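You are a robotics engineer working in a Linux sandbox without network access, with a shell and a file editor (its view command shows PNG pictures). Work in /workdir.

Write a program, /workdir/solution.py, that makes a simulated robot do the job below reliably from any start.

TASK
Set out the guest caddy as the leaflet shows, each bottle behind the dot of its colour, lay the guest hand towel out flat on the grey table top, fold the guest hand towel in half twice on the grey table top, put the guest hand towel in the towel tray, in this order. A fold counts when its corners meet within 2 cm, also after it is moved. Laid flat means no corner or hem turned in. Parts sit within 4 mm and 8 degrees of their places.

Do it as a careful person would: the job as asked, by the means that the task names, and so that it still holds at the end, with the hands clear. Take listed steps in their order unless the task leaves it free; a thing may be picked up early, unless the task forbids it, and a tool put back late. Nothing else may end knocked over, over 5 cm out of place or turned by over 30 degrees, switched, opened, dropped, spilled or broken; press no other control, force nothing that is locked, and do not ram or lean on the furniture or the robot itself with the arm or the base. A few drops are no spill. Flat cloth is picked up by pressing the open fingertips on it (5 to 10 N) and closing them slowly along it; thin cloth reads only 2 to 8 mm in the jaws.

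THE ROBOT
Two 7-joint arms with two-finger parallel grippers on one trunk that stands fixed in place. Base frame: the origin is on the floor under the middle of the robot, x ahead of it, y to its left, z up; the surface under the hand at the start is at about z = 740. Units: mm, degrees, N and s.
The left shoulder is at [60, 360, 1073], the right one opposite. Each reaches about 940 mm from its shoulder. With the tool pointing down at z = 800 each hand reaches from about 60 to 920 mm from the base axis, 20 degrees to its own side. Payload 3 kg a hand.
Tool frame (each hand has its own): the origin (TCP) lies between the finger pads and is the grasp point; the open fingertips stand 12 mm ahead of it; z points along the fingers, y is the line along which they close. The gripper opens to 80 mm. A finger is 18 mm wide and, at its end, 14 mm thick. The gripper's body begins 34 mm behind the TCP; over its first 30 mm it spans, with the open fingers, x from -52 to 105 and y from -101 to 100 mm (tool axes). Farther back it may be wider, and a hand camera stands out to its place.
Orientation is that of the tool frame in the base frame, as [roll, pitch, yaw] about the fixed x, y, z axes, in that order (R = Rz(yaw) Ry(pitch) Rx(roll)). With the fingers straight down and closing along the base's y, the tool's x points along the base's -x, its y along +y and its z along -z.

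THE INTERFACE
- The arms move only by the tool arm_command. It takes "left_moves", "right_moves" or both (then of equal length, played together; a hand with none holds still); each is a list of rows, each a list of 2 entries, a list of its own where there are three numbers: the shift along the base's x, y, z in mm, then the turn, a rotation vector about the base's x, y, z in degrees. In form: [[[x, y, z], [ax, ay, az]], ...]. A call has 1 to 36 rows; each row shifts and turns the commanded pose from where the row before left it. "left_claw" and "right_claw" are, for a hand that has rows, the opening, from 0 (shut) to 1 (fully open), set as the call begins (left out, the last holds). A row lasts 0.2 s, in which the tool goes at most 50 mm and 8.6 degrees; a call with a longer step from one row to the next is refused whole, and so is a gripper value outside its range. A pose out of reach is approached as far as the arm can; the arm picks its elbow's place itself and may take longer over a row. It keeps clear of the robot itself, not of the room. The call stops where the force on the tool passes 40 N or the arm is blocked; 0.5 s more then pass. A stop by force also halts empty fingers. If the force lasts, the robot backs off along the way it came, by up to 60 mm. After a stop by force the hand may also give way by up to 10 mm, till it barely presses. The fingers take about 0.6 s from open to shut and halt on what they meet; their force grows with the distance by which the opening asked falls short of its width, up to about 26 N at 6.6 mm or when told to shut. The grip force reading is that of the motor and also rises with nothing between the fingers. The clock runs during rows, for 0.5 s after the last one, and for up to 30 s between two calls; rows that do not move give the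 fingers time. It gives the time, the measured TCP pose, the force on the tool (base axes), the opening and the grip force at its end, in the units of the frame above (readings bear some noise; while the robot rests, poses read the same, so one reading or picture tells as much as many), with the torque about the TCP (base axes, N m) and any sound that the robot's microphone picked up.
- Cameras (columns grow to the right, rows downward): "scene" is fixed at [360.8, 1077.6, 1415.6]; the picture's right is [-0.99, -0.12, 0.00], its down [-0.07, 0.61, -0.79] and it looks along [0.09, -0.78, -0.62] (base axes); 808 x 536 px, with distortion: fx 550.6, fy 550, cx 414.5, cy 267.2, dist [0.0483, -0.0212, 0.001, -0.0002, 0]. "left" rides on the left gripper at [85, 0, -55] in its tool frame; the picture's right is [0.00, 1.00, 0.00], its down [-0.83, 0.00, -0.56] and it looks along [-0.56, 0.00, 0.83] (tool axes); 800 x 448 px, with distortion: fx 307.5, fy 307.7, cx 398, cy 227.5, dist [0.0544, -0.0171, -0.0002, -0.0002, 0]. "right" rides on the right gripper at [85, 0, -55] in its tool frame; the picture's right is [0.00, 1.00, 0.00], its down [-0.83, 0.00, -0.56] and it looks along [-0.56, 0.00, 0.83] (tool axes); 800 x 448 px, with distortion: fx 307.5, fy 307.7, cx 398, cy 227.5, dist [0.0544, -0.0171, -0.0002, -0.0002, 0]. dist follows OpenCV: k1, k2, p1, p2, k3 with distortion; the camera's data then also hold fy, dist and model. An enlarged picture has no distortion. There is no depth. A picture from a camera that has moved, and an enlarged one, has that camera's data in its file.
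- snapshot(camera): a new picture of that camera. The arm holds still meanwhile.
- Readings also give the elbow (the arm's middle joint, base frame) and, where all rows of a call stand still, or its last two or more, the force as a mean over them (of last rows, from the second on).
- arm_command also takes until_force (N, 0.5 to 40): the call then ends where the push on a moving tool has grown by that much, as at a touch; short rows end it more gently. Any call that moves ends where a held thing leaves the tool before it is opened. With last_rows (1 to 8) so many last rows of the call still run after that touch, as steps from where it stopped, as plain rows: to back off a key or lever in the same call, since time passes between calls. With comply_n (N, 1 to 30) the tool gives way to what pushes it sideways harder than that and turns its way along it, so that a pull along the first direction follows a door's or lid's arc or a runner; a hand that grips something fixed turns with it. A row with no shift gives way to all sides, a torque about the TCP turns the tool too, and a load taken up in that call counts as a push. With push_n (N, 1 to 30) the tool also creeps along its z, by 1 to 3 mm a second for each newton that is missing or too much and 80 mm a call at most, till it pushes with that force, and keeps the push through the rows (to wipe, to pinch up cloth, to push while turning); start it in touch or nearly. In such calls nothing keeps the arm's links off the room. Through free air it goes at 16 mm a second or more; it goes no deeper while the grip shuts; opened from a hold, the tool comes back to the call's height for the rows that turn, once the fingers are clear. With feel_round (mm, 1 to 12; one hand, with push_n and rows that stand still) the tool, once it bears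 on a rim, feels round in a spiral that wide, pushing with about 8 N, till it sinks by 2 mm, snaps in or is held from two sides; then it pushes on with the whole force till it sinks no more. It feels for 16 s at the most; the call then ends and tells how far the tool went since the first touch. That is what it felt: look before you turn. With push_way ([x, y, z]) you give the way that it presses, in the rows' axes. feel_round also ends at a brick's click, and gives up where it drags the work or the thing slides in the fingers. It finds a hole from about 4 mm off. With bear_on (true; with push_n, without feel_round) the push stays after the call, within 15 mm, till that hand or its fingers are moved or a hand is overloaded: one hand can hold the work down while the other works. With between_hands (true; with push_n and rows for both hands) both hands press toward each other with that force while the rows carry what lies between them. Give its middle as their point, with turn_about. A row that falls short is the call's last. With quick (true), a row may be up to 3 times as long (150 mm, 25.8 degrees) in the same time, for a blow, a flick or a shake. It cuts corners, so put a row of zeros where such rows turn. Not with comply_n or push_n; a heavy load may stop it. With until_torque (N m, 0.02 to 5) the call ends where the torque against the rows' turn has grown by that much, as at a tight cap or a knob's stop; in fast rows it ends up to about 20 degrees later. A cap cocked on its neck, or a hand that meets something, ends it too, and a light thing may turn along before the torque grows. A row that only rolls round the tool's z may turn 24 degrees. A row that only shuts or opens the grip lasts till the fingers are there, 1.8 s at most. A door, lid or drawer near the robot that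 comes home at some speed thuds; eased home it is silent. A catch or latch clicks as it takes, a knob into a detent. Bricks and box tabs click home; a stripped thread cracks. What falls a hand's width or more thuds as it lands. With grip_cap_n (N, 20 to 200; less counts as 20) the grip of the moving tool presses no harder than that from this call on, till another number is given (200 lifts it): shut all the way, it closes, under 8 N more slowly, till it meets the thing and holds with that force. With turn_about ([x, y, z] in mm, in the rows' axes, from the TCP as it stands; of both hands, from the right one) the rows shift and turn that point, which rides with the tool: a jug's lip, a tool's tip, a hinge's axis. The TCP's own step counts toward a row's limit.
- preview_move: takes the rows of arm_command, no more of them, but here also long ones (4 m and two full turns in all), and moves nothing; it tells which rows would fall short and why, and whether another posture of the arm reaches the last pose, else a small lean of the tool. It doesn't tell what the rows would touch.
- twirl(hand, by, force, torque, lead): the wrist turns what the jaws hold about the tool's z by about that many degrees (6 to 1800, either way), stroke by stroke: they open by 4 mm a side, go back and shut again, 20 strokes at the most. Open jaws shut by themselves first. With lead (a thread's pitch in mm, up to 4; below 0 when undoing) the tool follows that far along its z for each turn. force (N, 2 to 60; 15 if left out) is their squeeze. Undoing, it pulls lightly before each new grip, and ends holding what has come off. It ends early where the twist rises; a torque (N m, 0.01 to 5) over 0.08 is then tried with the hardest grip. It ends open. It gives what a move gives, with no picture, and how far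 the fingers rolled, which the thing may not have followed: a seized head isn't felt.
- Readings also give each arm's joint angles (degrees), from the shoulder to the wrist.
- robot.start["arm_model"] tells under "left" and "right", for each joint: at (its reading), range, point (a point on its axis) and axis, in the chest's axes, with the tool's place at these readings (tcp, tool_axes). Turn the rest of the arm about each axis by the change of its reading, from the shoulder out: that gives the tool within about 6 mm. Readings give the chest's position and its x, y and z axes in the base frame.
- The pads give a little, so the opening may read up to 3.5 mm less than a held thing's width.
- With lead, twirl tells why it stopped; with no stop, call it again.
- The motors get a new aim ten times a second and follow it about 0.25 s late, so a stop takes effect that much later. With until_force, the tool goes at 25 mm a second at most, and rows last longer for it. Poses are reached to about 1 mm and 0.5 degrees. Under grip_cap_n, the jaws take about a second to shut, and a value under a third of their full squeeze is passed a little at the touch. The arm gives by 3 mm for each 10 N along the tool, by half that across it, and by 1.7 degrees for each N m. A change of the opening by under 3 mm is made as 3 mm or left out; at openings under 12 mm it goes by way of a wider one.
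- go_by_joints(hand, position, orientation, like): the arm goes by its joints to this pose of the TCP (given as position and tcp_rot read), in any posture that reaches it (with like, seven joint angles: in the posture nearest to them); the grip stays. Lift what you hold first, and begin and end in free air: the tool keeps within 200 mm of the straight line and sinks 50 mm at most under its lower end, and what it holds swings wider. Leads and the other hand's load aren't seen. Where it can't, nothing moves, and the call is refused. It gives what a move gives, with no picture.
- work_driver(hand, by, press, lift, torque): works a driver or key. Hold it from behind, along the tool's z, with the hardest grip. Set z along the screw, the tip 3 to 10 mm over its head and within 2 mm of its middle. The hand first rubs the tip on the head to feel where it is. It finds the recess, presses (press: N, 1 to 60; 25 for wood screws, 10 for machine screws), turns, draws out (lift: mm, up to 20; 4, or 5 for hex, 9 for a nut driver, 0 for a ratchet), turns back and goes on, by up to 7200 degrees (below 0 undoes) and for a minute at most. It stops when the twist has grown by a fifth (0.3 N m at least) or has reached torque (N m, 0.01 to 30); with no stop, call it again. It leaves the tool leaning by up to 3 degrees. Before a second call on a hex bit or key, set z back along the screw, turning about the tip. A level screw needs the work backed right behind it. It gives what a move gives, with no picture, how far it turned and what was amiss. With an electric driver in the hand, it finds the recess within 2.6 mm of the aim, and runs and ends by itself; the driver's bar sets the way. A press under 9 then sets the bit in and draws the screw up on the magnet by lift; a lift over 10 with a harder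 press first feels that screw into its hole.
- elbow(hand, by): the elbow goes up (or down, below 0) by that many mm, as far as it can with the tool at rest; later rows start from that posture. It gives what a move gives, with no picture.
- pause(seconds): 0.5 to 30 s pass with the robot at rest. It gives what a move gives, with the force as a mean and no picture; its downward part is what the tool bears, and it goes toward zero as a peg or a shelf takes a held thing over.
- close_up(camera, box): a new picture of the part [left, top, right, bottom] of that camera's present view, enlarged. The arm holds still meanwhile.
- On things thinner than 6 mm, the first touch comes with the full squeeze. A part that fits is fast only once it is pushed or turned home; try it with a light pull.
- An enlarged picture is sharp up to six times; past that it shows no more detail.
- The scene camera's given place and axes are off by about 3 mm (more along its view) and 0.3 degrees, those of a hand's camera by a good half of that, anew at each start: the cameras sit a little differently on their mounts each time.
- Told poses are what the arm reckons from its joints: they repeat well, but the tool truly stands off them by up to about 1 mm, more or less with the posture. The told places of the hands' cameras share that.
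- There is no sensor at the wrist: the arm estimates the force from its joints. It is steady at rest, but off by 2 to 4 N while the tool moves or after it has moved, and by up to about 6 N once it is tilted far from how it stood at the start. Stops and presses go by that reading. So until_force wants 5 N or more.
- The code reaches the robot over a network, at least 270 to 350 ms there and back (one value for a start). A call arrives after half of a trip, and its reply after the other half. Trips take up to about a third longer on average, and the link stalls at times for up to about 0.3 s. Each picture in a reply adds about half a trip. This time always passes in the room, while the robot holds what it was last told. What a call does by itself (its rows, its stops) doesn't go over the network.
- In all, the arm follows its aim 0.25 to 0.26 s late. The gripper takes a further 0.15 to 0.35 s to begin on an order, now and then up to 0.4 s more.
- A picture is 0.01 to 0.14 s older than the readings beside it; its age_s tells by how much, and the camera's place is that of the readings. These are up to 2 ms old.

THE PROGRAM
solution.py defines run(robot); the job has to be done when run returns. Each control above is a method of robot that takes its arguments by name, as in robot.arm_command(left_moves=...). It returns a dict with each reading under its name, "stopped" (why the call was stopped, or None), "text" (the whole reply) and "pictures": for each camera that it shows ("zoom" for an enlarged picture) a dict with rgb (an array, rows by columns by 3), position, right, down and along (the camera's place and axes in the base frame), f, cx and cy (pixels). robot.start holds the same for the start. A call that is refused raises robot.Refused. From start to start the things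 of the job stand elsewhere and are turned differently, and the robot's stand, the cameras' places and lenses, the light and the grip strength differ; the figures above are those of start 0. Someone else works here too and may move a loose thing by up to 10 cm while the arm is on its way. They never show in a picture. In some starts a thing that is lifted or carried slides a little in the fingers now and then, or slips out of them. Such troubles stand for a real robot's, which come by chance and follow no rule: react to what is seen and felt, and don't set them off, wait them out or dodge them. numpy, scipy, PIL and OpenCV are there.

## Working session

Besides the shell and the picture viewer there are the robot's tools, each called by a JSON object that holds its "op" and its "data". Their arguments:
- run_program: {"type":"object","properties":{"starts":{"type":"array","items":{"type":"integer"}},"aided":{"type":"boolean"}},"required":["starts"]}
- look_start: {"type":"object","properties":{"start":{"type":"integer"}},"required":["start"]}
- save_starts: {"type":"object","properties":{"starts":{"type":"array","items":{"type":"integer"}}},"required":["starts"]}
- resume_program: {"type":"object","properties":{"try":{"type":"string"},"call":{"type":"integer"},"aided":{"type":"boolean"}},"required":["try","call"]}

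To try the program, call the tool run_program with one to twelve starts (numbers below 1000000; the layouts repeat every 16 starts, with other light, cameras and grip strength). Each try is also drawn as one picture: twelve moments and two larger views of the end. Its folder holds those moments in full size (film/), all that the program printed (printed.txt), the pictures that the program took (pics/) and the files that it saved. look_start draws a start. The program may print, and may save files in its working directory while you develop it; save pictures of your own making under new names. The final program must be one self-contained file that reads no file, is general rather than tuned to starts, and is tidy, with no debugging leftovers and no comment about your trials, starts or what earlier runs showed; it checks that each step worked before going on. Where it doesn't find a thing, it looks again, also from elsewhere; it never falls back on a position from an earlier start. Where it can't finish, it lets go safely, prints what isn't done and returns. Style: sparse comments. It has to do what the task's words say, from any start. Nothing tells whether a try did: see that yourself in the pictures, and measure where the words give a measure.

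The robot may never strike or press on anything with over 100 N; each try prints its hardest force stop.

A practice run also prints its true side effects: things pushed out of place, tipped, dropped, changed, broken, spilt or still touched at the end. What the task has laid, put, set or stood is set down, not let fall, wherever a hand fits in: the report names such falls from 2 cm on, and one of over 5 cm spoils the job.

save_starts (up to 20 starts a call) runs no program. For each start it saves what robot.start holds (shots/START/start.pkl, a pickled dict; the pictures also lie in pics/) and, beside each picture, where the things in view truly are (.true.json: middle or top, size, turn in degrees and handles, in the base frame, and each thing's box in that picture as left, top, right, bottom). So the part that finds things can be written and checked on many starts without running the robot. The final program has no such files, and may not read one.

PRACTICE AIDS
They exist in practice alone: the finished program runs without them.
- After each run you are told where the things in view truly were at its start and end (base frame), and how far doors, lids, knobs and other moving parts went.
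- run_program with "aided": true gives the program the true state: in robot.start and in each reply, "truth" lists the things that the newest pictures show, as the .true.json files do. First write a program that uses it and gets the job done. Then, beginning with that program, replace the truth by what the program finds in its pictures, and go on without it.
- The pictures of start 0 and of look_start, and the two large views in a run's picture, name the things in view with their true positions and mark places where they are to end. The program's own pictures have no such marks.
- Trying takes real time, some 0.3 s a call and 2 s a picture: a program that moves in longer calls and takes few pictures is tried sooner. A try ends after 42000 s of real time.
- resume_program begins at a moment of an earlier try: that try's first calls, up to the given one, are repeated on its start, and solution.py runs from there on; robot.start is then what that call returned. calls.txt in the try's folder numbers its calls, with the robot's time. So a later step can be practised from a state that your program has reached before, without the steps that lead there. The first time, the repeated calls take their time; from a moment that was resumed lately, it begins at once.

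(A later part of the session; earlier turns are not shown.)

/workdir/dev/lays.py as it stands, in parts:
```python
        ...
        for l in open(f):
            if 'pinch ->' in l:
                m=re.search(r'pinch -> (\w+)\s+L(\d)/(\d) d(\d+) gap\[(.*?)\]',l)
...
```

{"op": "run_program", "data": {"starts": [208,209,210,211,214,215,217,218,219,220,222,224], "aided": true}}

```text
start 208: the program ran to its end; ended at 782 s after 293 calls; force stops 0; side effects: none; picture: runs/042_start208/film.png
truly, at the start (base frame, mm): guest shampoo bottle middle [392.0, -57.0, 786.0], turned -105.0 degrees; guest conditioner bottle middle [401.0, -124.0, 786.0], turned -81.0 degrees; guest lotion bottle middle [530.0, 4.0, 786.0], turned 49.0 degrees; guest beaker middle [419.0, -332.0, 783.0], turned 76.0 degrees; guest soap dish middle [416.0, -207.0, 748.0], turned -90.0 degrees; guest soap middle [389.0, 15.0, 751.0], turned -128.0 degrees; guest toothbrush middle [327.0, -206.0, 761.0], turned -6.0 degrees; guest hand towel middle [465.0, 258.0, 761.0], its own corners [[486.0, 194.0, 743.0], [562.0, 260.0, 743.0], [552.0, 345.0, 743.0], [307.0, 329.0, 744.0]], 29% lying open; grey table top top [638.0, 200.0, 740.0], turned -90.0 degrees; towel tray top [495.0, 592.0, 746.0], turned -86.0 degrees; guest caddy middle [592.0, -160.0, 757.0], turned -90.0 degrees; caddy leaflet middle [829.0, -127.0, 873.0], turned -99.0 degrees; towel tray middle [495.0, 592.0, 757.0], turned -86.0 degrees; toothbrush rest middle [331.0, -182.0, 749.0], turned -96.0 degrees
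truly, at the end (base frame, mm): guest shampoo bottle middle [392.0, -57.0, 786.0], turned -105.0 degrees; guest conditioner bottle middle [401.0, -124.0, 786.0], turned -81.0 degrees; guest lotion bottle middle [530.0, 4.0, 786.0], turned 49.0 degrees; guest beaker middle [419.0, -332.0, 783.0], turned 76.0 degrees; guest soap dish middle [416.0, -207.0, 748.0], turned -90.0 degrees; guest soap middle [389.0, 15.0, 751.0], turned -128.0 degrees; guest toothbrush middle [327.0, -206.0, 761.0], turned -6.0 degrees; guest hand towel middle [536.0, 295.0, 744.0], its own corners [[744.0, 433.0, 745.0], [732.0, 137.0, 743.0], [387.0, 155.0, 751.0], [383.0, 447.0, 760.0]], 93% lying open; grey table top top [638.0, 200.0, 740.0], turned -90.0 degrees; towel tray top [495.0, 592.0, 746.0], turned -86.0 degrees; towel tray middle [495.0, 592.0, 757.0], turned -86.0 degrees

start 209: the program ran to its end; ended at 758 s after 274 calls; force stops 0; side effects: none; picture: runs/042_start209/film.png
truly, at the start (base frame, mm): guest shampoo bottle middle [536.0, -304.0, 786.0], turned -77.0 degrees; guest conditioner bottle middle [527.0, -399.0, 786.0], turned -119.0 degrees; guest lotion bottle middle [709.0, -120.0, 786.0], turned 60.0 degrees; guest beaker middle [669.0, -528.0, 783.0], turned -93.0 degrees; guest soap dish middle [504.0, -160.0, 748.0], turned -106.0 degrees; guest soap middle [586.0, -470.0, 751.0], turned -98.0 degrees; guest toothbrush middle [471.0, -354.0, 761.0], turned 4.0 degrees; guest hand towel middle [665.0, 56.0, 762.0], its own corners [[708.0, -6.0, 743.0], [769.0, 61.0, 743.0], [714.0, 187.0, 743.0], [489.0, 79.0, 751.0]], 32% lying open; grey table top top [738.0, 0.0, 740.0], turned -90.0 degrees; towel tray top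 [702.0, 367.0, 746.0], turned -100.0 degrees; toothbrush rest middle [470.0, -330.0, 749.0], turned -86.0 degrees; guest caddy middle [692.0, -360.0, 757.0], turned -90.0 degrees; towel tray middle [702.0, 367.0, 757.0], turned -100.0 degrees; caddy leaflet middle [922.0, -384.0, 873.0], turned -86.0 degrees
truly, at the end (base frame, mm): guest shampoo bottle middle [536.0, -304.0, 786.0], turned -77.0 degrees; guest conditioner bottle middle [527.0, -399.0, 786.0], turned -119.0 degrees; guest lotion bottle middle [709.0, -120.0, 786.0], turned 60.0 degrees; guest beaker middle [669.0, -528.0, 783.0], turned -93.0 degrees; guest soap dish middle [504.0, -160.0, 748.0], turned -106.0 degrees; guest soap middle [586.0, -470.0, 751.0], turned -98.0 degrees; guest toothbrush middle [471.0, -354.0, 761.0], turned 4.0 degrees; guest hand towel middle [611.0, 126.0, 748.0], its own corners [[485.0, 328.0, 748.0], [750.0, 312.0, 749.0], [724.0, -90.0, 743.0], [469.0, -66.0, 745.0]], 86% lying open; grey table top top [738.0, 0.0, 740.0], turned -90.0 degrees; towel tray top [702.0, 367.0, 746.0], turned -100.0 degrees

start 210: the program ran to its end; ended at 782 s after 326 calls; force stops 0; side effects: none; picture: runs/042_start210/film.png
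truly, at the start (base frame, mm): guest shampoo bottle middle [456.0, -272.0, 786.0], turned -75.0 degrees; guest conditioner bottle middle [504.0, -356.0, 786.0], turned -73.0 degrees; guest lotion bottle middle [627.0, -190.0, 786.0], turned 150.0 degrees; guest beaker middle [405.0, -534.0, 783.0], turned -145.0 degrees; guest soap dish middle [499.0, -125.0, 748.0], turned 168.0 degrees; guest soap middle [524.0, -474.0, 751.0], turned 98.0 degrees; guest toothbrush middle [399.0, -397.0, 761.0], turned 2.0 degrees; guest hand towel middle [534.0, -11.0, 763.0], its own corners [[572.0, -74.0, 743.0], [634.0, 4.0, 743.0], [595.0, 107.0, 743.0], [361.0, 25.0, 748.0]], 31% lying open; grey table top top [688.0, 0.0, 740.0], turned -90.0 degrees; towel tray top [576.0, 376.0, 746.0], turned -85.0 degrees; towel tray middle [576.0, 376.0, 757.0], turned -85.0 degrees; toothbrush rest middle [400.0, -373.0, 749.0], turned -88.0 degrees; guest caddy middle [642.0, -360.0, 757.0], turned -90.0 degrees
truly, at the end (base frame, mm): guest shampoo bottle middle [456.0, -272.0, 786.0], turned -75.0 degrees; guest conditioner bottle middle [504.0, -356.0, 786.0], turned -73.0 degrees; guest lotion bottle middle [627.0, -190.0, 786.0], turned 150.0 degrees; guest beaker middle [405.0, -534.0, 783.0], turned -145.0 degrees; guest soap dish middle [484.0, -186.0, 748.0], turned 157.0 degrees; guest soap middle [524.0, -474.0, 751.0], turned 98.0 degrees; guest toothbrush middle [399.0, -397.0, 761.0], turned 2.0 degrees; guest hand towel middle [542.0, 107.0, 748.0], its own corners [[392.0, -88.0, 747.0], [682.0, -97.0, 743.0], [703.0, 271.0, 778.0], [413.0, 297.0, 786.0]], 90% lying open; grey table top top [688.0, 0.0, 740.0], turned -90.0 degrees; towel tray top [570.0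, 376.0, 746.0], turned -85.0 degrees

start 211: the program ran to its end; ended at 801 s after 333 calls; force stops 0; side effects: none; picture: runs/042_start211/film.png
truly, at the start (base frame, mm): guest shampoo bottle middle [403.0, -168.0, 786.0], turned -92.0 degrees; guest conditioner bottle middle [491.0, -310.0, 786.0], turned -75.0 degrees; guest lotion bottle middle [489.0, -104.0, 786.0], turned 80.0 degrees; guest beaker middle [482.0, -374.0, 783.0], turned 179.0 degrees; guest soap dish middle [374.0, -439.0, 748.0], turned 0.0 degrees; guest soap middle [457.0, -239.0, 751.0], turned -39.0 degrees; guest toothbrush middle [331.0, -274.0, 761.0], turned -35.0 degrees; guest hand towel middle [467.0, 102.0, 761.0], its own corners [[466.0, 32.0, 743.0], [560.0, 66.0, 743.0], [583.0, 159.0, 743.0], [339.0, 221.0, 748.0]], 30% lying open; grey table top top [638.0, 100.0, 740.0], turned -90.0 degrees; towel tray top [488.0, 505.0, 746.0], turned -81.0 degrees; guest caddy middle [592.0, -260.0, 757.0], turned -90.0 degrees; toothbrush rest middle [345.0, -255.0, 749.0], turned -125.0 degrees; caddy leaflet middle [802.0, -173.0, 873.0], turned -92.0 degrees; towel tray middle [488.0, 505.0, 757.0], turned -81.0 degrees
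truly, at the end (base frame, mm): guest shampoo bottle middle [403.0, -168.0, 786.0], turned -92.0 degrees; guest conditioner bottle middle [491.0, -310.0, 786.0], turned -75.0 degrees; guest lotion bottle middle [489.0, -104.0, 786.0], turned 80.0 degrees; guest beaker middle [482.0, -374.0, 783.0], turned 179.0 degrees; guest soap dish middle [374.0, -439.0, 748.0], turned 0.0 degrees; guest soap middle [457.0, -239.0, 751.0], turned -39.0 degrees; guest toothbrush middle [331.0, -274.0, 761.0], turned -35.0 degrees; guest hand towel middle [503.0, 191.0, 746.0], its own corners [[602.0, 333.0, 743.0], [600.0, 39.0, 743.0], [606.0, 59.0, 752.0], [599.0, 342.0, 750.0]], 52% lying open; grey table top top [638.0, 100.0, 740.0], turned -90.0 degrees; towel tray top [484.0, 503.0, 746.0], turned -81.0 degrees; towel tray middle [484.0, 503.0, 757.0], turned -81.0 degrees

start 214: the program ran to its end; ended at 750 s after 335 calls; force stops 0; side effects: none; picture: runs/042_start214/film.png
truly, at the start (base frame, mm): guest shampoo bottle middle [527.0, -347.0, 786.0], turned -116.0 degrees; guest conditioner bottle middle [572.0, -422.0, 786.0], turned -62.0 degrees; guest lotion bottle middle [544.0, -259.0, 786.0], turned -116.0 degrees; guest beaker middle [485.0, -512.0, 783.0], turned -132.0 degrees; guest soap dish middle [505.0, -194.0, 748.0], turned -174.0 degrees; guest soap middle [613.0, -581.0, 751.0], turned -149.0 degrees; guest toothbrush middle [460.0, -369.0, 761.0], turned 8.0 degrees; guest hand towel middle [559.0, 25.0, 762.0], its own corners [[569.0, -43.0, 743.0], [658.0, 7.0, 743.0], [660.0, 98.0, 743.0], [413.0, 118.0, 752.0]], 30% lying open; grey table top top [738.0, 0.0, 740.0], turned -90.0 degrees; towel tray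 top [644.0, 352.0, 746.0], turned -68.0 degrees; toothbrush rest middle [458.0, -345.0, 749.0], turned -82.0 degrees; guest caddy middle [692.0, -360.0, 757.0], turned -90.0 degrees; towel tray middle [644.0, 352.0, 757.0], turned -68.0 degrees; caddy leaflet middle [907.0, -366.0, 873.0], turned -98.0 degrees
truly, at the end (base frame, mm): guest shampoo bottle middle [527.0, -347.0, 786.0], turned -116.0 degrees; guest conditioner bottle middle [572.0, -422.0, 786.0], turned -62.0 degrees; guest lotion bottle middle [544.0, -259.0, 786.0], turned -116.0 degrees; guest beaker middle [485.0, -512.0, 783.0], turned -132.0 degrees; guest soap dish middle [505.0, -197.0, 748.0], turned -177.0 degrees; guest soap middle [613.0, -581.0, 751.0], turned -149.0 degrees; guest toothbrush middle [460.0, -369.0, 761.0], turned 8.0 degrees; guest hand towel middle [504.0, 21.0, 746.0], its own corners [[587.0, 168.0, 754.0], [587.0, -117.0, 751.0], [597.0, -135.0, 743.0], [611.0, 158.0, 743.0]], 50% lying open; grey table top top [738.0, 0.0, 740.0], turned -90.0 degrees; towel tray top [643.0, 351.0, 746.0], turned -68.0 degrees

start 215: the program ran to its end; ended at 748 s after 324 calls; force stops 0; side effects: none; picture: runs/042_start215/film.png
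truly, at the start (base frame, mm): guest shampoo bottle middle [517.0, -238.0, 786.0], turned -74.0 degrees; guest conditioner bottle middle [457.0, -206.0, 786.0], turned -107.0 degrees; guest lotion bottle middle [632.0, -84.0, 786.0], turned -81.0 degrees; guest beaker middle [518.0, -423.0, 783.0], turned -135.0 degrees; guest soap dish middle [443.0, -84.0, 748.0], turned -19.0 degrees; guest soap middle [459.0, -317.0, 751.0], turned -97.0 degrees; guest toothbrush middle [390.0, -254.0, 761.0], turned 3.0 degrees; guest hand towel middle [560.0, 168.0, 761.0], its own corners [[583.0, 101.0, 743.0], [658.0, 165.0, 743.0], [643.0, 267.0, 743.0], [400.0, 240.0, 750.0]], 31% lying open; grey table top top [688.0, 100.0, 740.0], turned -90.0 degrees; towel tray top [634.0, 421.0, 746.0], turned -79.0 degrees; guest caddy middle [642.0, -260.0, 757.0], turned -90.0 degrees; caddy leaflet middle [878.0, -207.0, 873.0], turned -90.0 degrees; toothbrush rest middle [390.0, -230.0, 749.0], turned -87.0 degrees; towel tray middle [634.0, 421.0, 757.0], turned -79.0 degrees
truly, at the end (base frame, mm): guest shampoo bottle middle [517.0, -238.0, 786.0], turned -74.0 degrees; guest conditioner bottle middle [457.0, -206.0, 786.0], turned -107.0 degrees; guest lotion bottle middle [632.0, -84.0, 786.0], turned -81.0 degrees; guest beaker middle [518.0, -423.0, 783.0], turned -135.0 degrees; guest soap dish middle [454.0, -141.0, 748.0], turned -19.0 degrees; guest soap middle [459.0, -317.0, 751.0], turned -97.0 degrees; guest toothbrush middle [390.0, -254.0, 761.0], turned 3.0 degrees; guest hand towel middle [436.0, 133.0, 747.0], its own corners [[515.0, 281.0, 754.0], [550.0, 5.0, 746.0], [528.0, -5.0, 743.0], [524.0, 274.0, 743.0]], 50% lying open; grey table top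 top [688.0, 100.0, 740.0], turned -90.0 degrees; towel tray top [632.0, 420.0, 746.0], turned -79.0 degrees

start 217: the program ran to its end; ended at 749 s after 346 calls; force stops 0; side effects: none; picture: runs/042_start217/film.png
truly, at the start (base frame, mm): guest shampoo bottle middle [537.0, -326.0, 786.0], turned -88.0 degrees; guest conditioner bottle middle [518.0, -406.0, 786.0], turned -104.0 degrees; guest lotion bottle middle [649.0, -196.0, 786.0], turned -76.0 degrees; guest beaker middle [404.0, -519.0, 783.0], turned -141.0 degrees; guest soap dish middle [461.0, -320.0, 748.0], turned -79.0 degrees; guest soap middle [451.0, -432.0, 751.0], turned -84.0 degrees; guest toothbrush middle [380.0, -380.0, 761.0], turned -10.0 degrees; guest hand towel middle [541.0, -4.0, 762.0], its own corners [[577.0, -67.0, 743.0], [646.0, 13.0, 743.0], [619.0, 90.0, 743.0], [368.0, 39.0, 750.0]], 31% lying open; grey table top top [688.0, 0.0, 740.0], turned -90.0 degrees; towel tray top [629.0, 373.0, 746.0], turned -69.0 degrees; toothbrush rest middle [386.0, -357.0, 749.0], turned -100.0 degrees; guest caddy middle [642.0, -360.0, 757.0], turned -90.0 degrees; towel tray middle [629.0, 373.0, 757.0], turned -69.0 degrees; caddy leaflet middle [885.0, -298.0, 873.0], turned -94.0 degrees
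truly, at the end (base frame, mm): guest shampoo bottle middle [537.0, -326.0, 786.0], turned -88.0 degrees; guest conditioner bottle middle [518.0, -406.0, 786.0], turned -104.0 degrees; guest lotion bottle middle [649.0, -196.0, 786.0], turned -76.0 degrees; guest beaker middle [404.0, -519.0, 783.0], turned -141.0 degrees; guest soap dish middle [461.0, -320.0, 748.0], turned -79.0 degrees; guest soap middle [451.0, -432.0, 751.0], turned -84.0 degrees; guest toothbrush middle [380.0, -380.0, 761.0], turned -10.0 degrees; guest hand towel middle [449.0, 32.0, 746.0], its own corners [[563.0, -101.0, 743.0], [537.0, 193.0, 743.0], [547.0, 161.0, 743.0], [525.0, -132.0, 743.0]], 53% lying open; grey table top top [688.0, 0.0, 740.0], turned -90.0 degrees; towel tray top [629.0, 373.0, 746.0], turned -69.0 degrees

start 218: the program ran to its end; ended at 747 s after 325 calls; force stops 0; side effects: none; picture: runs/042_start218/film.png
truly, at the start (base frame, mm): guest shampoo bottle middle [525.0, -312.0, 786.0], turned -56.0 degrees; guest conditioner bottle middle [574.0, -410.0, 786.0], turned -112.0 degrees; guest lotion bottle middle [462.0, -221.0, 786.0], turned 67.0 degrees; guest beaker middle [473.0, -513.0, 783.0], turned -128.0 degrees; guest soap dish middle [558.0, -151.0, 748.0], turned 177.0 degrees; guest soap middle [648.0, -562.0, 751.0], turned -40.0 degrees; guest toothbrush middle [443.0, -365.0, 761.0], turned -14.0 degrees; guest hand towel middle [576.0, -14.0, 762.0], its own corners [[592.0, -81.0, 743.0], [677.0, -26.0, 743.0], [666.0, 76.0, 743.0], [423.0, 66.0, 747.0]], 29% lying open; grey table top top [738.0, 0.0, 740.0], turned -90.0 degrees; towel tray top [710.0, 375.0, 746.0], turned -68.0 degrees; toothbrush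 rest middle [450.0, -342.0, 749.0], turned -104.0 degrees; guest caddy middle [692.0, -360.0, 757.0], turned -90.0 degrees; towel tray middle [710.0, 375.0, 757.0], turned -68.0 degrees
truly, at the end (base frame, mm): guest shampoo bottle middle [525.0, -312.0, 786.0], turned -56.0 degrees; guest conditioner bottle middle [574.0, -410.0, 786.0], turned -112.0 degrees; guest lotion bottle middle [462.0, -221.0, 786.0], turned 67.0 degrees; guest beaker middle [473.0, -513.0, 783.0], turned -128.0 degrees; guest soap dish middle [556.0, -161.0, 748.0], turned 173.0 degrees; guest soap middle [648.0, -562.0, 751.0], turned -40.0 degrees; guest toothbrush middle [443.0, -365.0, 761.0], turned -14.0 degrees; guest hand towel middle [514.0, 159.0, 753.0], its own corners [[596.0, 235.0, 772.0], [619.0, 213.0, 743.0], [607.0, 229.0, 756.0], [602.0, 239.0, 766.0]], 27% lying open

start 219: the program ran to its end; ended at 813 s after 366 calls; force stops 0; side effects: none; picture: runs/042_start219/film.png
truly, at the start (base frame, mm): guest shampoo bottle middle [463.0, -386.0, 786.0], turned -68.0 degrees; guest conditioner bottle middle [537.0, -498.0, 786.0], turned 90.0 degrees; guest lotion bottle middle [633.0, -244.0, 786.0], turned -102.0 degrees; guest beaker middle [435.0, -598.0, 783.0], turned -54.0 degrees; guest soap dish middle [478.0, -240.0, 748.0], turned -113.0 degrees; guest soap middle [613.0, -631.0, 751.0], turned 162.0 degrees; guest toothbrush middle [398.0, -417.0, 761.0], turned -5.0 degrees; guest hand towel middle [600.0, -21.0, 762.0], its own corners [[631.0, -82.0, 743.0], [697.0, -12.0, 743.0], [682.0, 71.0, 743.0], [441.0, 39.0, 752.0]], 29% lying open; grey table top top [688.0, -50.0, 740.0], turned -90.0 degrees; towel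 tray top [575.0, 299.0, 746.0], turned -113.0 degrees; guest caddy middle [642.0, -410.0, 757.0], turned -90.0 degrees; toothbrush rest middle [401.0, -393.0, 749.0], turned -95.0 degrees; towel tray middle [575.0, 299.0, 757.0], turned -113.0 degrees; caddy leaflet middle [870.0, -447.0, 873.0], turned -94.0 degrees
truly, at the end (base frame, mm): guest shampoo bottle middle [463.0, -386.0, 786.0], turned -68.0 degrees; guest conditioner bottle middle [537.0, -498.0, 786.0], turned 90.0 degrees; guest lotion bottle middle [633.0, -244.0, 786.0], turned -102.0 degrees; guest beaker middle [435.0, -598.0, 783.0], turned -54.0 degrees; guest soap dish middle [475.0, -243.0, 748.0], turned -113.0 degrees; guest soap middle [613.0, -631.0, 751.0], turned 162.0 degrees; guest toothbrush middle [398.0, -417.0, 761.0], turned -5.0 degrees; guest hand towel middle [493.0, -41.0, 746.0], its own corners [[598.0, -174.0, 743.0], [569.0, 117.0, 743.0], [577.0, 100.0, 746.0], [599.0, -186.0, 749.0]], 50% lying open; grey table top top [688.0, -50.0, 740.0], turned -90.0 degrees; towel tray top [575.0, 299.0, 746.0], turned -113.0 degrees; toothbrush rest middle [401.0, -393.0, 749.0], turned -95.0 degrees

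start 220: the program ran to its end; ended at 785 s after 336 calls; force stops 0; side effects: none; picture: runs/042_start220/film.png
truly, at the start (base frame, mm): guest shampoo bottle middle [420.0, -263.0, 786.0], turned 42.0 degrees; guest conditioner bottle middle [478.0, -254.0, 786.0], turned -104.0 degrees; guest lotion bottle middle [579.0, -95.0, 786.0], turned -59.0 degrees; guest beaker middle [452.0, -366.0, 783.0], turned 167.0 degrees; guest soap dish middle [427.0, -493.0, 748.0], turned 138.0 degrees; guest soap middle [363.0, -28.0, 751.0], turned 155.0 degrees; guest toothbrush middle [329.0, -253.0, 761.0], turned -23.0 degrees; guest hand towel middle [524.0, 149.0, 762.0], its own corners [[556.0, 87.0, 743.0], [619.0, 161.0, 743.0], [591.0, 258.0, 743.0], [350.0, 191.0, 750.0]], 31% lying open; grey table top top [638.0, 100.0, 740.0], turned -90.0 degrees; towel tray top [583.0, 476.0, 746.0], turned -76.0 degrees; guest caddy middle [592.0, -260.0, 757.0], turned -90.0 degrees; caddy leaflet middle [795.0, -218.0, 873.0], turned -83.0 degrees; toothbrush rest middle [339.0, -231.0, 749.0], turned -113.0 degrees; towel tray middle [583.0, 476.0, 757.0], turned -76.0 degrees
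truly, at the end (base frame, mm): guest shampoo bottle middle [420.0, -263.0, 786.0], turned 42.0 degrees; guest conditioner bottle middle [478.0, -254.0, 786.0], turned -104.0 degrees; guest lotion bottle middle [579.0, -95.0, 786.0], turned -59.0 degrees; guest beaker middle [452.0, -366.0, 783.0], turned 167.0 degrees; guest soap dish middle [427.0, -493.0, 748.0], turned 138.0 degrees; guest toothbrush middle [329.0, -253.0, 761.0], turned -23.0 degrees; guest hand towel middle [518.0, 194.0, 748.0], its own corners [[613.0, 334.0, 743.0], [602.0, 37.0, 743.0], [583.0, 56.0, 755.0], [605.0, 347.0, 747.0]], 48% lying open; grey table top top [638.0, 100.0, 740.0], turned -90.0 degrees

start 222: the program ran to its end; ended at 775 s after 307 calls; force stops 1, the hardest at 40 N; side effects: none; picture: runs/042_start222/film.png
truly, at the start (base frame, mm): guest shampoo bottle middle [348.0, -99.0, 786.0], turned -17.0 degrees; guest conditioner bottle middle [383.0, -300.0, 786.0], turned -146.0 degrees; guest lotion bottle middle [438.0, -33.0, 786.0], turned 175.0 degrees; guest beaker middle [306.0, -399.0, 783.0], turned -75.0 degrees; guest soap dish middle [352.0, -14.0, 748.0], turned -147.0 degrees; guest soap middle [342.0, -167.0, 751.0], turned 94.0 degrees; guest toothbrush middle [287.0, -214.0, 761.0], turned 0.0 degrees; guest hand towel middle [445.0, 213.0, 761.0], its own corners [[448.0, 146.0, 743.0], [541.0, 188.0, 743.0], [555.0, 268.0, 743.0], [309.0, 320.0, 748.0]], 30% lying open; grey table top top [588.0, 150.0, 740.0], turned -90.0 degrees; towel tray top [449.0, 557.0, 746.0], turned -61.0 degrees; toothbrush rest middle [288.0, -190.0, 749.0], turned -90.0 degrees; guest caddy middle [542.0, -210.0, 757.0], turned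 -90.0 degrees; towel tray middle [449.0, 557.0, 757.0], turned -61.0 degrees; caddy leaflet middle [765.0, -162.0, 873.0], turned -89.0 degrees
truly, at the end (base frame, mm): guest shampoo bottle middle [348.0, -99.0, 786.0], turned -17.0 degrees; guest conditioner bottle middle [383.0, -300.0, 786.0], turned -146.0 degrees; guest lotion bottle middle [438.0, -33.0, 786.0], turned 175.0 degrees; guest beaker middle [306.0, -399.0, 783.0], turned -75.0 degrees; guest soap dish middle [352.0, -14.0, 748.0], turned -147.0 degrees; guest soap middle [342.0, -167.0, 751.0], turned 94.0 degrees; guest toothbrush middle [287.0, -214.0, 761.0], turned 0.0 degrees; guest hand towel middle [405.0, 276.0, 758.0], its own corners [[413.0, 68.0, 744.0], [477.0, 147.0, 743.0], [464.0, 333.0, 743.0], [437.0, 365.0, 743.0]], 30% lying open; grey table top top [588.0, 150.0, 740.0], turned -90.0 degrees; towel tray top [449.0, 557.0, 746.0], turned -61.0 degrees; towel tray middle [449.0, 557.0, 757.0], turned -61.0 degrees

start 224: the program ran to its end; ended at 746 s after 316 calls; force stops 0; side effects: none; picture: runs/042_start224/film.png
truly, at the start (base frame, mm): guest shampoo bottle middle [392.0, -57.0, 786.0], turned -105.0 degrees; guest conditioner bottle middle [401.0, -124.0, 786.0], turned -81.0 degrees; guest lotion bottle middle [530.0, 3.0, 786.0], turned 49.0 degrees; guest beaker middle [419.0, -332.0, 783.0], turned 76.0 degrees; guest soap dish middle [416.0, -207.0, 748.0], turned -90.0 degrees; guest soap middle [389.0, 14.0, 751.0], turned -128.0 degrees; guest toothbrush middle [327.0, -206.0, 761.0], turned -6.0 degrees; guest hand towel middle [465.0, 258.0, 761.0], its own corners [[486.0, 194.0, 743.0], [562.0, 259.0, 743.0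], [553.0, 345.0, 743.0], [307.0, 329.0, 744.0]], 29% lying open; grey table top top [638.0, 200.0, 740.0], turned -90.0 degrees; towel tray top [496.0, 592.0, 746.0], turned -86.0 degrees; caddy leaflet middle [829.0, -127.0, 873.0], turned -99.0 degrees; guest caddy middle [592.0, -160.0, 757.0], turned -90.0 degrees; toothbrush rest middle [330.0, -182.0, 749.0], turned -96.0 degrees; towel tray middle [496.0, 592.0, 757.0], turned -86.0 degrees
truly, at the end (base frame, mm): guest shampoo bottle middle [392.0, -57.0, 786.0], turned -105.0 degrees; guest conditioner bottle middle [401.0, -124.0, 786.0], turned -81.0 degrees; guest lotion bottle middle [530.0, 3.0, 786.0], turned 49.0 degrees; guest beaker middle [419.0, -332.0, 783.0], turned 76.0 degrees; guest soap dish middle [416.0, -207.0, 748.0], turned -90.0 degrees; guest soap middle [389.0, 14.0, 751.0], turned -128.0 degrees; guest toothbrush middle [327.0, -206.0, 761.0], turned -6.0 degrees; guest hand towel middle [436.0, 200.0, 759.0], its own corners [[518.0, 16.0, 743.0], [389.0, 195.0, 745.0], [524.0, 331.0, 744.0], [461.0, 207.0, 746.0]], 36% lying open; grey table top top [638.0, 200.0, 740.0], turned -90.0 degrees; towel tray top [493.0, 591.0, 746.0], turned -86.0 degrees; towel tray middle [493.0, 591.0, 757.0], turned -86.0 degrees
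```

```bash
cd /workdir/runs; for d in 042_start*; do echo "== $d"; grep -E "TRIM|shift|ERR1|pinch.*L2/1|pinch.*L1/1.*pitch\[-?[0-9], -?[0-9]\]|CRASH" $d/log.txt | grep -v "L1/1" | sed -E 's/pinch -> //; s/ \[\(.*//' | cut -c1-100; done
```

```text
== 042_start208
59 131.8 TRIM0 [-50, 9, 20] [-54, 12, 18] A [582, 406] [611, 115]
59 131.8 ERR1 0 [-50, 9, 20] [-54, 12, 18]
74 170.6 False  L2/1 d48 gap[0.0, 3.8]
86 202.0 True  L2/1 d48 gap[3.8, 3.8]
258 687.5 TRIM0 [-5, 10, 3] [31, 34, 1] A [600, 412] [605, 118]
267 706.3 False  L2/1 d48 gap[15.4, 0.0]
271 710.3 TRIM1 [-43, 6, 2] [32, 34, 0] A [592, 414] [601, 118]
271 710.3 ERR1 0 [-43, 6, 2] [32, 34, 0]
283 743.6 True  L2/1 d48 gap[3.8, 3.5]
== 042_start209
52 114.3 TRIM0 [-4, 11, 6] [-3, 20, 21] A [610, 220] [608, -75]
59 128.5 True  L2/1 d48 gap[5.9, 6.3]
   shift {'l': [-2, 3], 'r': [4, 2]}
65 137.1 TRIM1 [-8, 17, 4] [3, 22, 18] A [607, 218] [605, -75]
72 152.2 True  L2/1 d48 gap[6.3, 6.3]
   shift {'l': [4, -2], 'r': [4, -2]}
78 160.7 TRIM2 [-31, 14, 2] [7, 21, 17] A [604, 219] [602, -75]
78 160.7 ERR1 0 [-31, 14, 2] [7, 21, 17]
90 193.3 True  L2/1 d48 gap[5.3, 6.3]
104 230.9 True  L2/1 d48 gap[5.3, 6.3]
== 042_start210
53 115.2 TRIM0 [-1, 11, 9] [0, 14, 16] A [557, 235] [559, -59]
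60 129.1 True  L2/1 d48 gap[6.1, 12.6]
   shift {'l': [0, 0], 'r': [0, 0]}
66 136.7 TRIM1 [-2, 7, 7] [-3, 17, 7] A [557, 236] [555, -58]
66 136.7 ERR1 1 [-2, 7, 7] [-3, 17, 7]
   shift {'l': [5, 17]}
== 042_start211
57 127.8 TRIM0 [-10, 11, 8] [2, 7, 6] A [611, 339] [626, 52]
57 127.8 ERR1 1 [-10, 11, 8] [2, 7, 6]
   shift {'l': [7, 14]}
304 740.2 TRIM0 [-8, 9, 8] [1, 14, 14] A [606, 334] [609, 38]
311 755.1 True  L2/1 d48 gap[4.9, 4.9]
   shift {'l': [2, 3], 'r': [2, 3]}
317 764.0 TRIM1 [-11, 11, 9] [6, 19, 8] A [600, 334] [605, 39]
324 779.3 True  L2/1 d48 gap[5.3, 4.9]
   shift {'l': [10, 2], 'r': [3, 2]}
330 787.5 TRIM2 [-3, 9, 7] [6, 20, 9] A [602, 333] [600, 39]
330 787.5 ERR1 1 [-3, 9, 7] [6, 20, 9]
== 042_start214
58 123.4 TRIM0 [-12, 12, 8] [4, 12, 6] A [616, 164] [605, -130]
65 137.1 True  L2/1 d48 gap[6.3, 6.1]
   shift {'l': [4, 0], 'r': [1, 0]}
71 144.9 TRIM1 [-15, 10, 10] [8, 16, 5] A [614, 167] [605, -128]
78 159.4 True  L2/1 d48 gap[6.3, 6.3]
   shift {'l': [8, 1], 'r': [-4, 2]}
84 167.4 TRIM2 [-8, 10, 7] [6, 16, 5] A [616, 167] [601, -127]
84 167.4 ERR1 1 [-8, 10, 7] [6, 16, 5]
   shift {'l': [5, 16]}
292 660.5 TRIM0 [-3, 10, 3] [3, 15, 6] A [620, 161] [599, -136]
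299 674.2 True  L2/1 d48 gap[6.1, 5.0]
   shift {'l': [-6, 4], 'r': [4, 3]}
305 682.5 TRIM1 [-18, 15, 9] [5, 17, 5] A [621, 158] [602, -134]
312 696.7 True  L2/1 d48 gap[10.9, 6.7]
   shift {'l': [0, 0], 'r': [0, 0]}
318 705.0 TRIM2 [-22, 15, 10] [5, 16, 5] A [611, 159] [602, -132]
318 705.0 ERR1 0 [-22, 15, 10] [5, 16, 5]
330 734.1 True  L2/1 d48 gap[5.0, 12.2]
== 042_start215
55 129.4 TRIM0 [-2, 3, 5] [17, 22, 6] A [541, 274] [536, -21]
62 143.8 True  L2/1 d48 gap[5.6, 12.0]
   shift {'l': [0, 0], 'r': [0, 0]}
68 151.2 TRIM1 [-2, 8, 5] [15, 20, 0] A [539, 273] [533, -21]
75 164.7 True  L2/1 d48 gap[12.6, 12.6]
   shift {'l': [0, 0], 'r': [0, 0]}
81 172.4 TRIM2 [-1, 9, 4] [16, 22, 0] A [534, 271] [526, -22]
81 172.4 ERR1 1 [-1, 9, 4] [16, 22, 0]
   shift {'l': [16, 9]}
295 690.8 TRIM0 [-3, 11, 11] [19, 19, 8] A [545, 275] [541, -21]
302 705.5 True  L2/1 d48 gap[12.6, 5.2]
   shift {'l': [0, 0], 'r': [0, 0]}
308 713.7 TRIM1 [1, 10, 13] [14, 13, 1] A [531, 275] [539, -12]
315 727.9 True  L2/1 d48 gap[9.6, 5.4]
   shift {'l': [0, 0], 'r': [0, 0]}
321 735.3 TRIM2 [-9, 7, 11] [22, 10, 3] A [524, 274] [528, -5]
321 735.3 ERR1 0 [-9, 7, 11] [22, 10, 3]
== 042_start217
52 108.8 TRIM0 [-1, 7, 4] [5, 15, 13] A [544, 182] [536, -113]
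59 122.1 True  L2/1 d48 gap[5.7, 14.1]
   shift {'l': [0, 0], 'r': [0, 0]}
65 129.9 TRIM1 [-2, 9, 6] [14, 18, 3] A [544, 178] [529, -111]
72 143.0 True  L2/1 d48 gap[6.3, 11.4]
   shift {'l': [0, 0], 'r': [0, 0]}
78 150.5 TRIM2 [-6, 10, 9] [15, 22, 2] A [543, 177] [525, -112]
78 150.5 ERR1 1 [-6, 10, 9] [15, 22, 2]
233 479.5 TRIM0 [-19, 7, 10] [-13, 23, 18] A [571, 183] [554, -113]
233 479.5 ERR1 0 [-19, 7, 10] [-13, 23, 18]
246 510.9 True  L2/1 d48 gap[4.9, 3.6]
281 577.4 TRIM0 [2, 18, 8] [3, 16, 6] A [564, 179] [542, -113]
281 577.4 ERR1 0 [2, 18, 8] [3, 16, 6]
293 606.9 True  L2/1 d48 gap[6.5, 5.5]
327 693.4 True  L2/1 d48 gap[7.4, 12.5]
341 731.4 True  L2/1 d48 gap[13.3, 5.5]
== 042_start218
52 118.3 TRIM0 [0, 10, 9] [-4, 14, 17] A [604, 203] [605, -92]
59 132.9 True  L2/1 d48 gap[6.2, 5.9]
   shift {'l': [-6, 1], 'r': [9, 2]}
65 142.1 TRIM1 [-4, 11, 6] [5, 18, 11] A [606, 204] [604, -91]
65 142.1 ERR1 1 [-4, 11, 6] [5, 18, 11]
   shift {'l': [7, 13]}
252 585.2 TRIM0 [-11, 12, 13] [13, 17, 11] A [620, 211] [609, -82]
259 600.8 True  L2/1 d48 gap[5.8, 5.9]
   shift {'l': [1, 2], 'r': [-7, 3]}
265 608.8 TRIM1 [-11, 11, 10] [10, 18, 4] A [621, 209] [607, -85]
272 622.9 True  L2/1 d48 gap[4.9, 6.3]
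   shift {'l': [2, 8], 'r': [1, 8]}
278 631.3 TRIM2 [-12, 16, 22] [10, 25, 0] A [620, 209] [604, -85]
278 631.3 ERR1 1 [-12, 16, 22] [10, 25, 0]
== 042_start219
52 110.9 TRIM0 [-9, 16, 8] [26, 31, 0] A [592, -192] [597, 104]
59 124.5 True  L2/1 d48 gap[4.6, 8.9]
   shift {'r': [0, 0], 'l': [0, 0]}
65 132.8 TRIM1 [-7, 22, 3] [18, 25, 0] A [588, -190] [593, 100]
72 147.5 True  L2/1 d48 gap[5.0, 5.9]
   shift {'r': [3, -8], 'l': [-13, -9]}
78 156.2 TRIM2 [-4, 24, 0] [-12, 16, 7] A [592, -180] [581, 105]
78 156.2 ERR1 0 [-4, 24, 0] [-12, 16, 7]
90 188.0 True  L2/1 d48 gap[5.0, 4.6]
123 256.2 TRIM0 [-5, 17, 12] [10, 21, 0] A [601, -182] [595, 111]
130 269.7 True  L2/1 d48 gap[10.9, 6.3]
   shift {'r': [0, 0], 'l': [0, 0]}
136 277.7 TRIM1 [-13, 25, 5] [1, 24, 10] A [598, -179] [593, 110]
143 291.2 True  L2/1 d48 gap[5.6, 5.9]
   shift {'r': [9, -8], 'l': [7, -8]}
149 300.1 TRIM2 [-4, 13, 8] [-20, 21, 6] A [591, -182] [589, 111]
149 300.1 ERR1 0 [-4, 13, 8] [-20, 21, 6]
162 331.9 True  L2/1 d48 gap[6.3, 5.0]
176 365.3 True  L2/1 d48 gap[6.6, 5.0]
261 580.3 TRIM0 [-19, 14, 21] [-22, 17, 0] A [611, -202] [604, 91]
268 593.8 True  L2/1 d48 gap[3.3, 12.9]
   shift {'r': [0, 0], 'l': [0, 0]}
274 602.1 TRIM1 [-21, 23, 6] [-11, 21, 2] A [599, -196] [571, 98]
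274 602.1 ERR1 0 [-21, 23, 6] [-11, 21, 2]
286 634.1 True  L2/1 d48 gap[4.6, 5.0]
337 754.4 TRIM0 [1, 13, 10] [17, 22, 0] A [602, -174] [584, 121]
344 767.7 True  L2/1 d48 gap[5.9, 5.6]
   shift {'r': [-9, -2], 'l': [-15, -2]}
350 776.6 TRIM1 [-2, 16, 5] [18, 14, 0] A [605, -173] [574, 117]
357 791.5 True  L2/1 d48 gap[12.5, 5.6]
   shift {'r': [0, 0], 'l': [0, 0]}
363 799.6 TRIM2 [1, 12, 6] [8, 17, 3] A [598, -174] [569, 117]
363 799.6 ERR1 0 [1, 12, 6] [8, 17, 3]
== 042_start220
55 129.4 TRIM0 [-5, 11, 8] [11, 17, 5] A [605, 321] [589, 28]
55 129.4 ERR1 1 [-5, 11, 8] [11, 17, 5]
   shift {'l': [15, 12]}
262 622.8 TRIM0 [-11, 13, 3] [-15, 13, 10] A [620, 332] [617, 42]
269 638.2 True  L2/1 d48 gap[5.5, 12.9]
   shift {'l': [0, 0], 'r': [0, 0]}
275 645.6 TRIM1 [-13, 11, 1] [-17, 19, 10] A [612, 335] [609, 39]
275 645.6 ERR1 0 [-13, 11, 1] [-17, 19, 10]
287 678.3 True  L2/1 d48 gap[5.1, 4.7]
320 748.1 TRIM0 [-6, 12, 4] [-17, 14, 26] A [620, 333] [606, 39]
327 762.0 True  L2/1 d48 gap[5.5, 5.5]
   shift {'l': [2, 0], 'r': [29, -1]}
333 770.9 TRIM1 [-8, 13, 4] [-19, 19, 12] A [613, 334] [602, 37]
333 770.9 ERR1 0 [-8, 13, 4] [-19, 19, 12]
== 042_start222
61 132.9 TRIM0 [-9, 11, 15] [5, 9, 5] A [638, 384] [632, 94]
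68 148.5 True  L2/1 d48 gap[13.8, 5.1]
   shift {'l': [0, 0], 'r': [0, 0]}
74 156.6 TRIM1 [-6, 12, 6] [-3, 11, 10] A [632, 384] [626, 95]
74 156.6 ERR1 0 [-6, 12, 6] [-3, 11, 10]
86 188.8 True  L2/1 d48 gap[5.1, 5.1]
98 224.7 ERR1 0 [-401, 6, -1] [-414, 16, 3]
100 227.2 ERR1 0 [-401, 6, -1] [-414, 16, 3]
102 229.0 ERR1 0 [-401, 6, -1] [-414, 16, 3]
104 230.8 ERR1 0 [-401, 6, -1] [-414, 16, 3]
189 448.4 TRIM0 [-8, 18, 11] [21, 22, 0] A [617, 386] [619, 91]
196 462.4 True  L2/1 d48 gap[13.4, 4.5]
   shift {'l': [0, 0], 'r': [0, 0]}
203 472.9 TRIM1 [-14, 20, 11] [-2, 25, 6] A [615, 381] [618, 91]
203 472.9 ERR1 0 [-14, 20, 11] [-2, 25, 6]
215 506.7 True  L2/1 d48 gap[5.1, 13.0]
229 547.4 True  L2/1 d48 gap[5.1, 8.8]
== 042_start224
58 139.5 TRIM0 [0, 12, 5] [7, 16, 6] A [595, 399] [601, 104]
65 156.3 True  L2/1 d48 gap[6.5, 6.5]
   shift {'l': [0, 0], 'r': [0, 0]}
71 164.3 TRIM1 [-5, 8, 9] [8, 19, 8] A [594, 397] [596, 101]
78 178.6 True  L2/1 d48 gap[6.1, 6.8]
   shift {'l': [0, 0], 'r': [0, 0]}
84 186.5 TRIM2 [-24, 4, 10] [5, 23, 5] A [591, 395] [595, 101]
84 186.5 ERR1 0 [-24, 4, 10] [5, 23, 5]
97 222.6 True  L2/1 d48 gap[6.1, 4.3]
131 298.2 TRIM0 [-7, 12, 12] [15, 23, 8] A [593, 404] [591, 107]
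138 314.6 True  L2/1 d48 gap[6.1, 6.1]
   shift {'l': [2, 3], 'r': [-7, 4]}
144 323.6 TRIM1 [-7, 12, 7] [11, 25, 8] A [594, 403] [590, 107]
144 323.6 ERR1 1 [-7, 12, 7] [11, 25, 8]
   shift {'l': [10, 13]}
```

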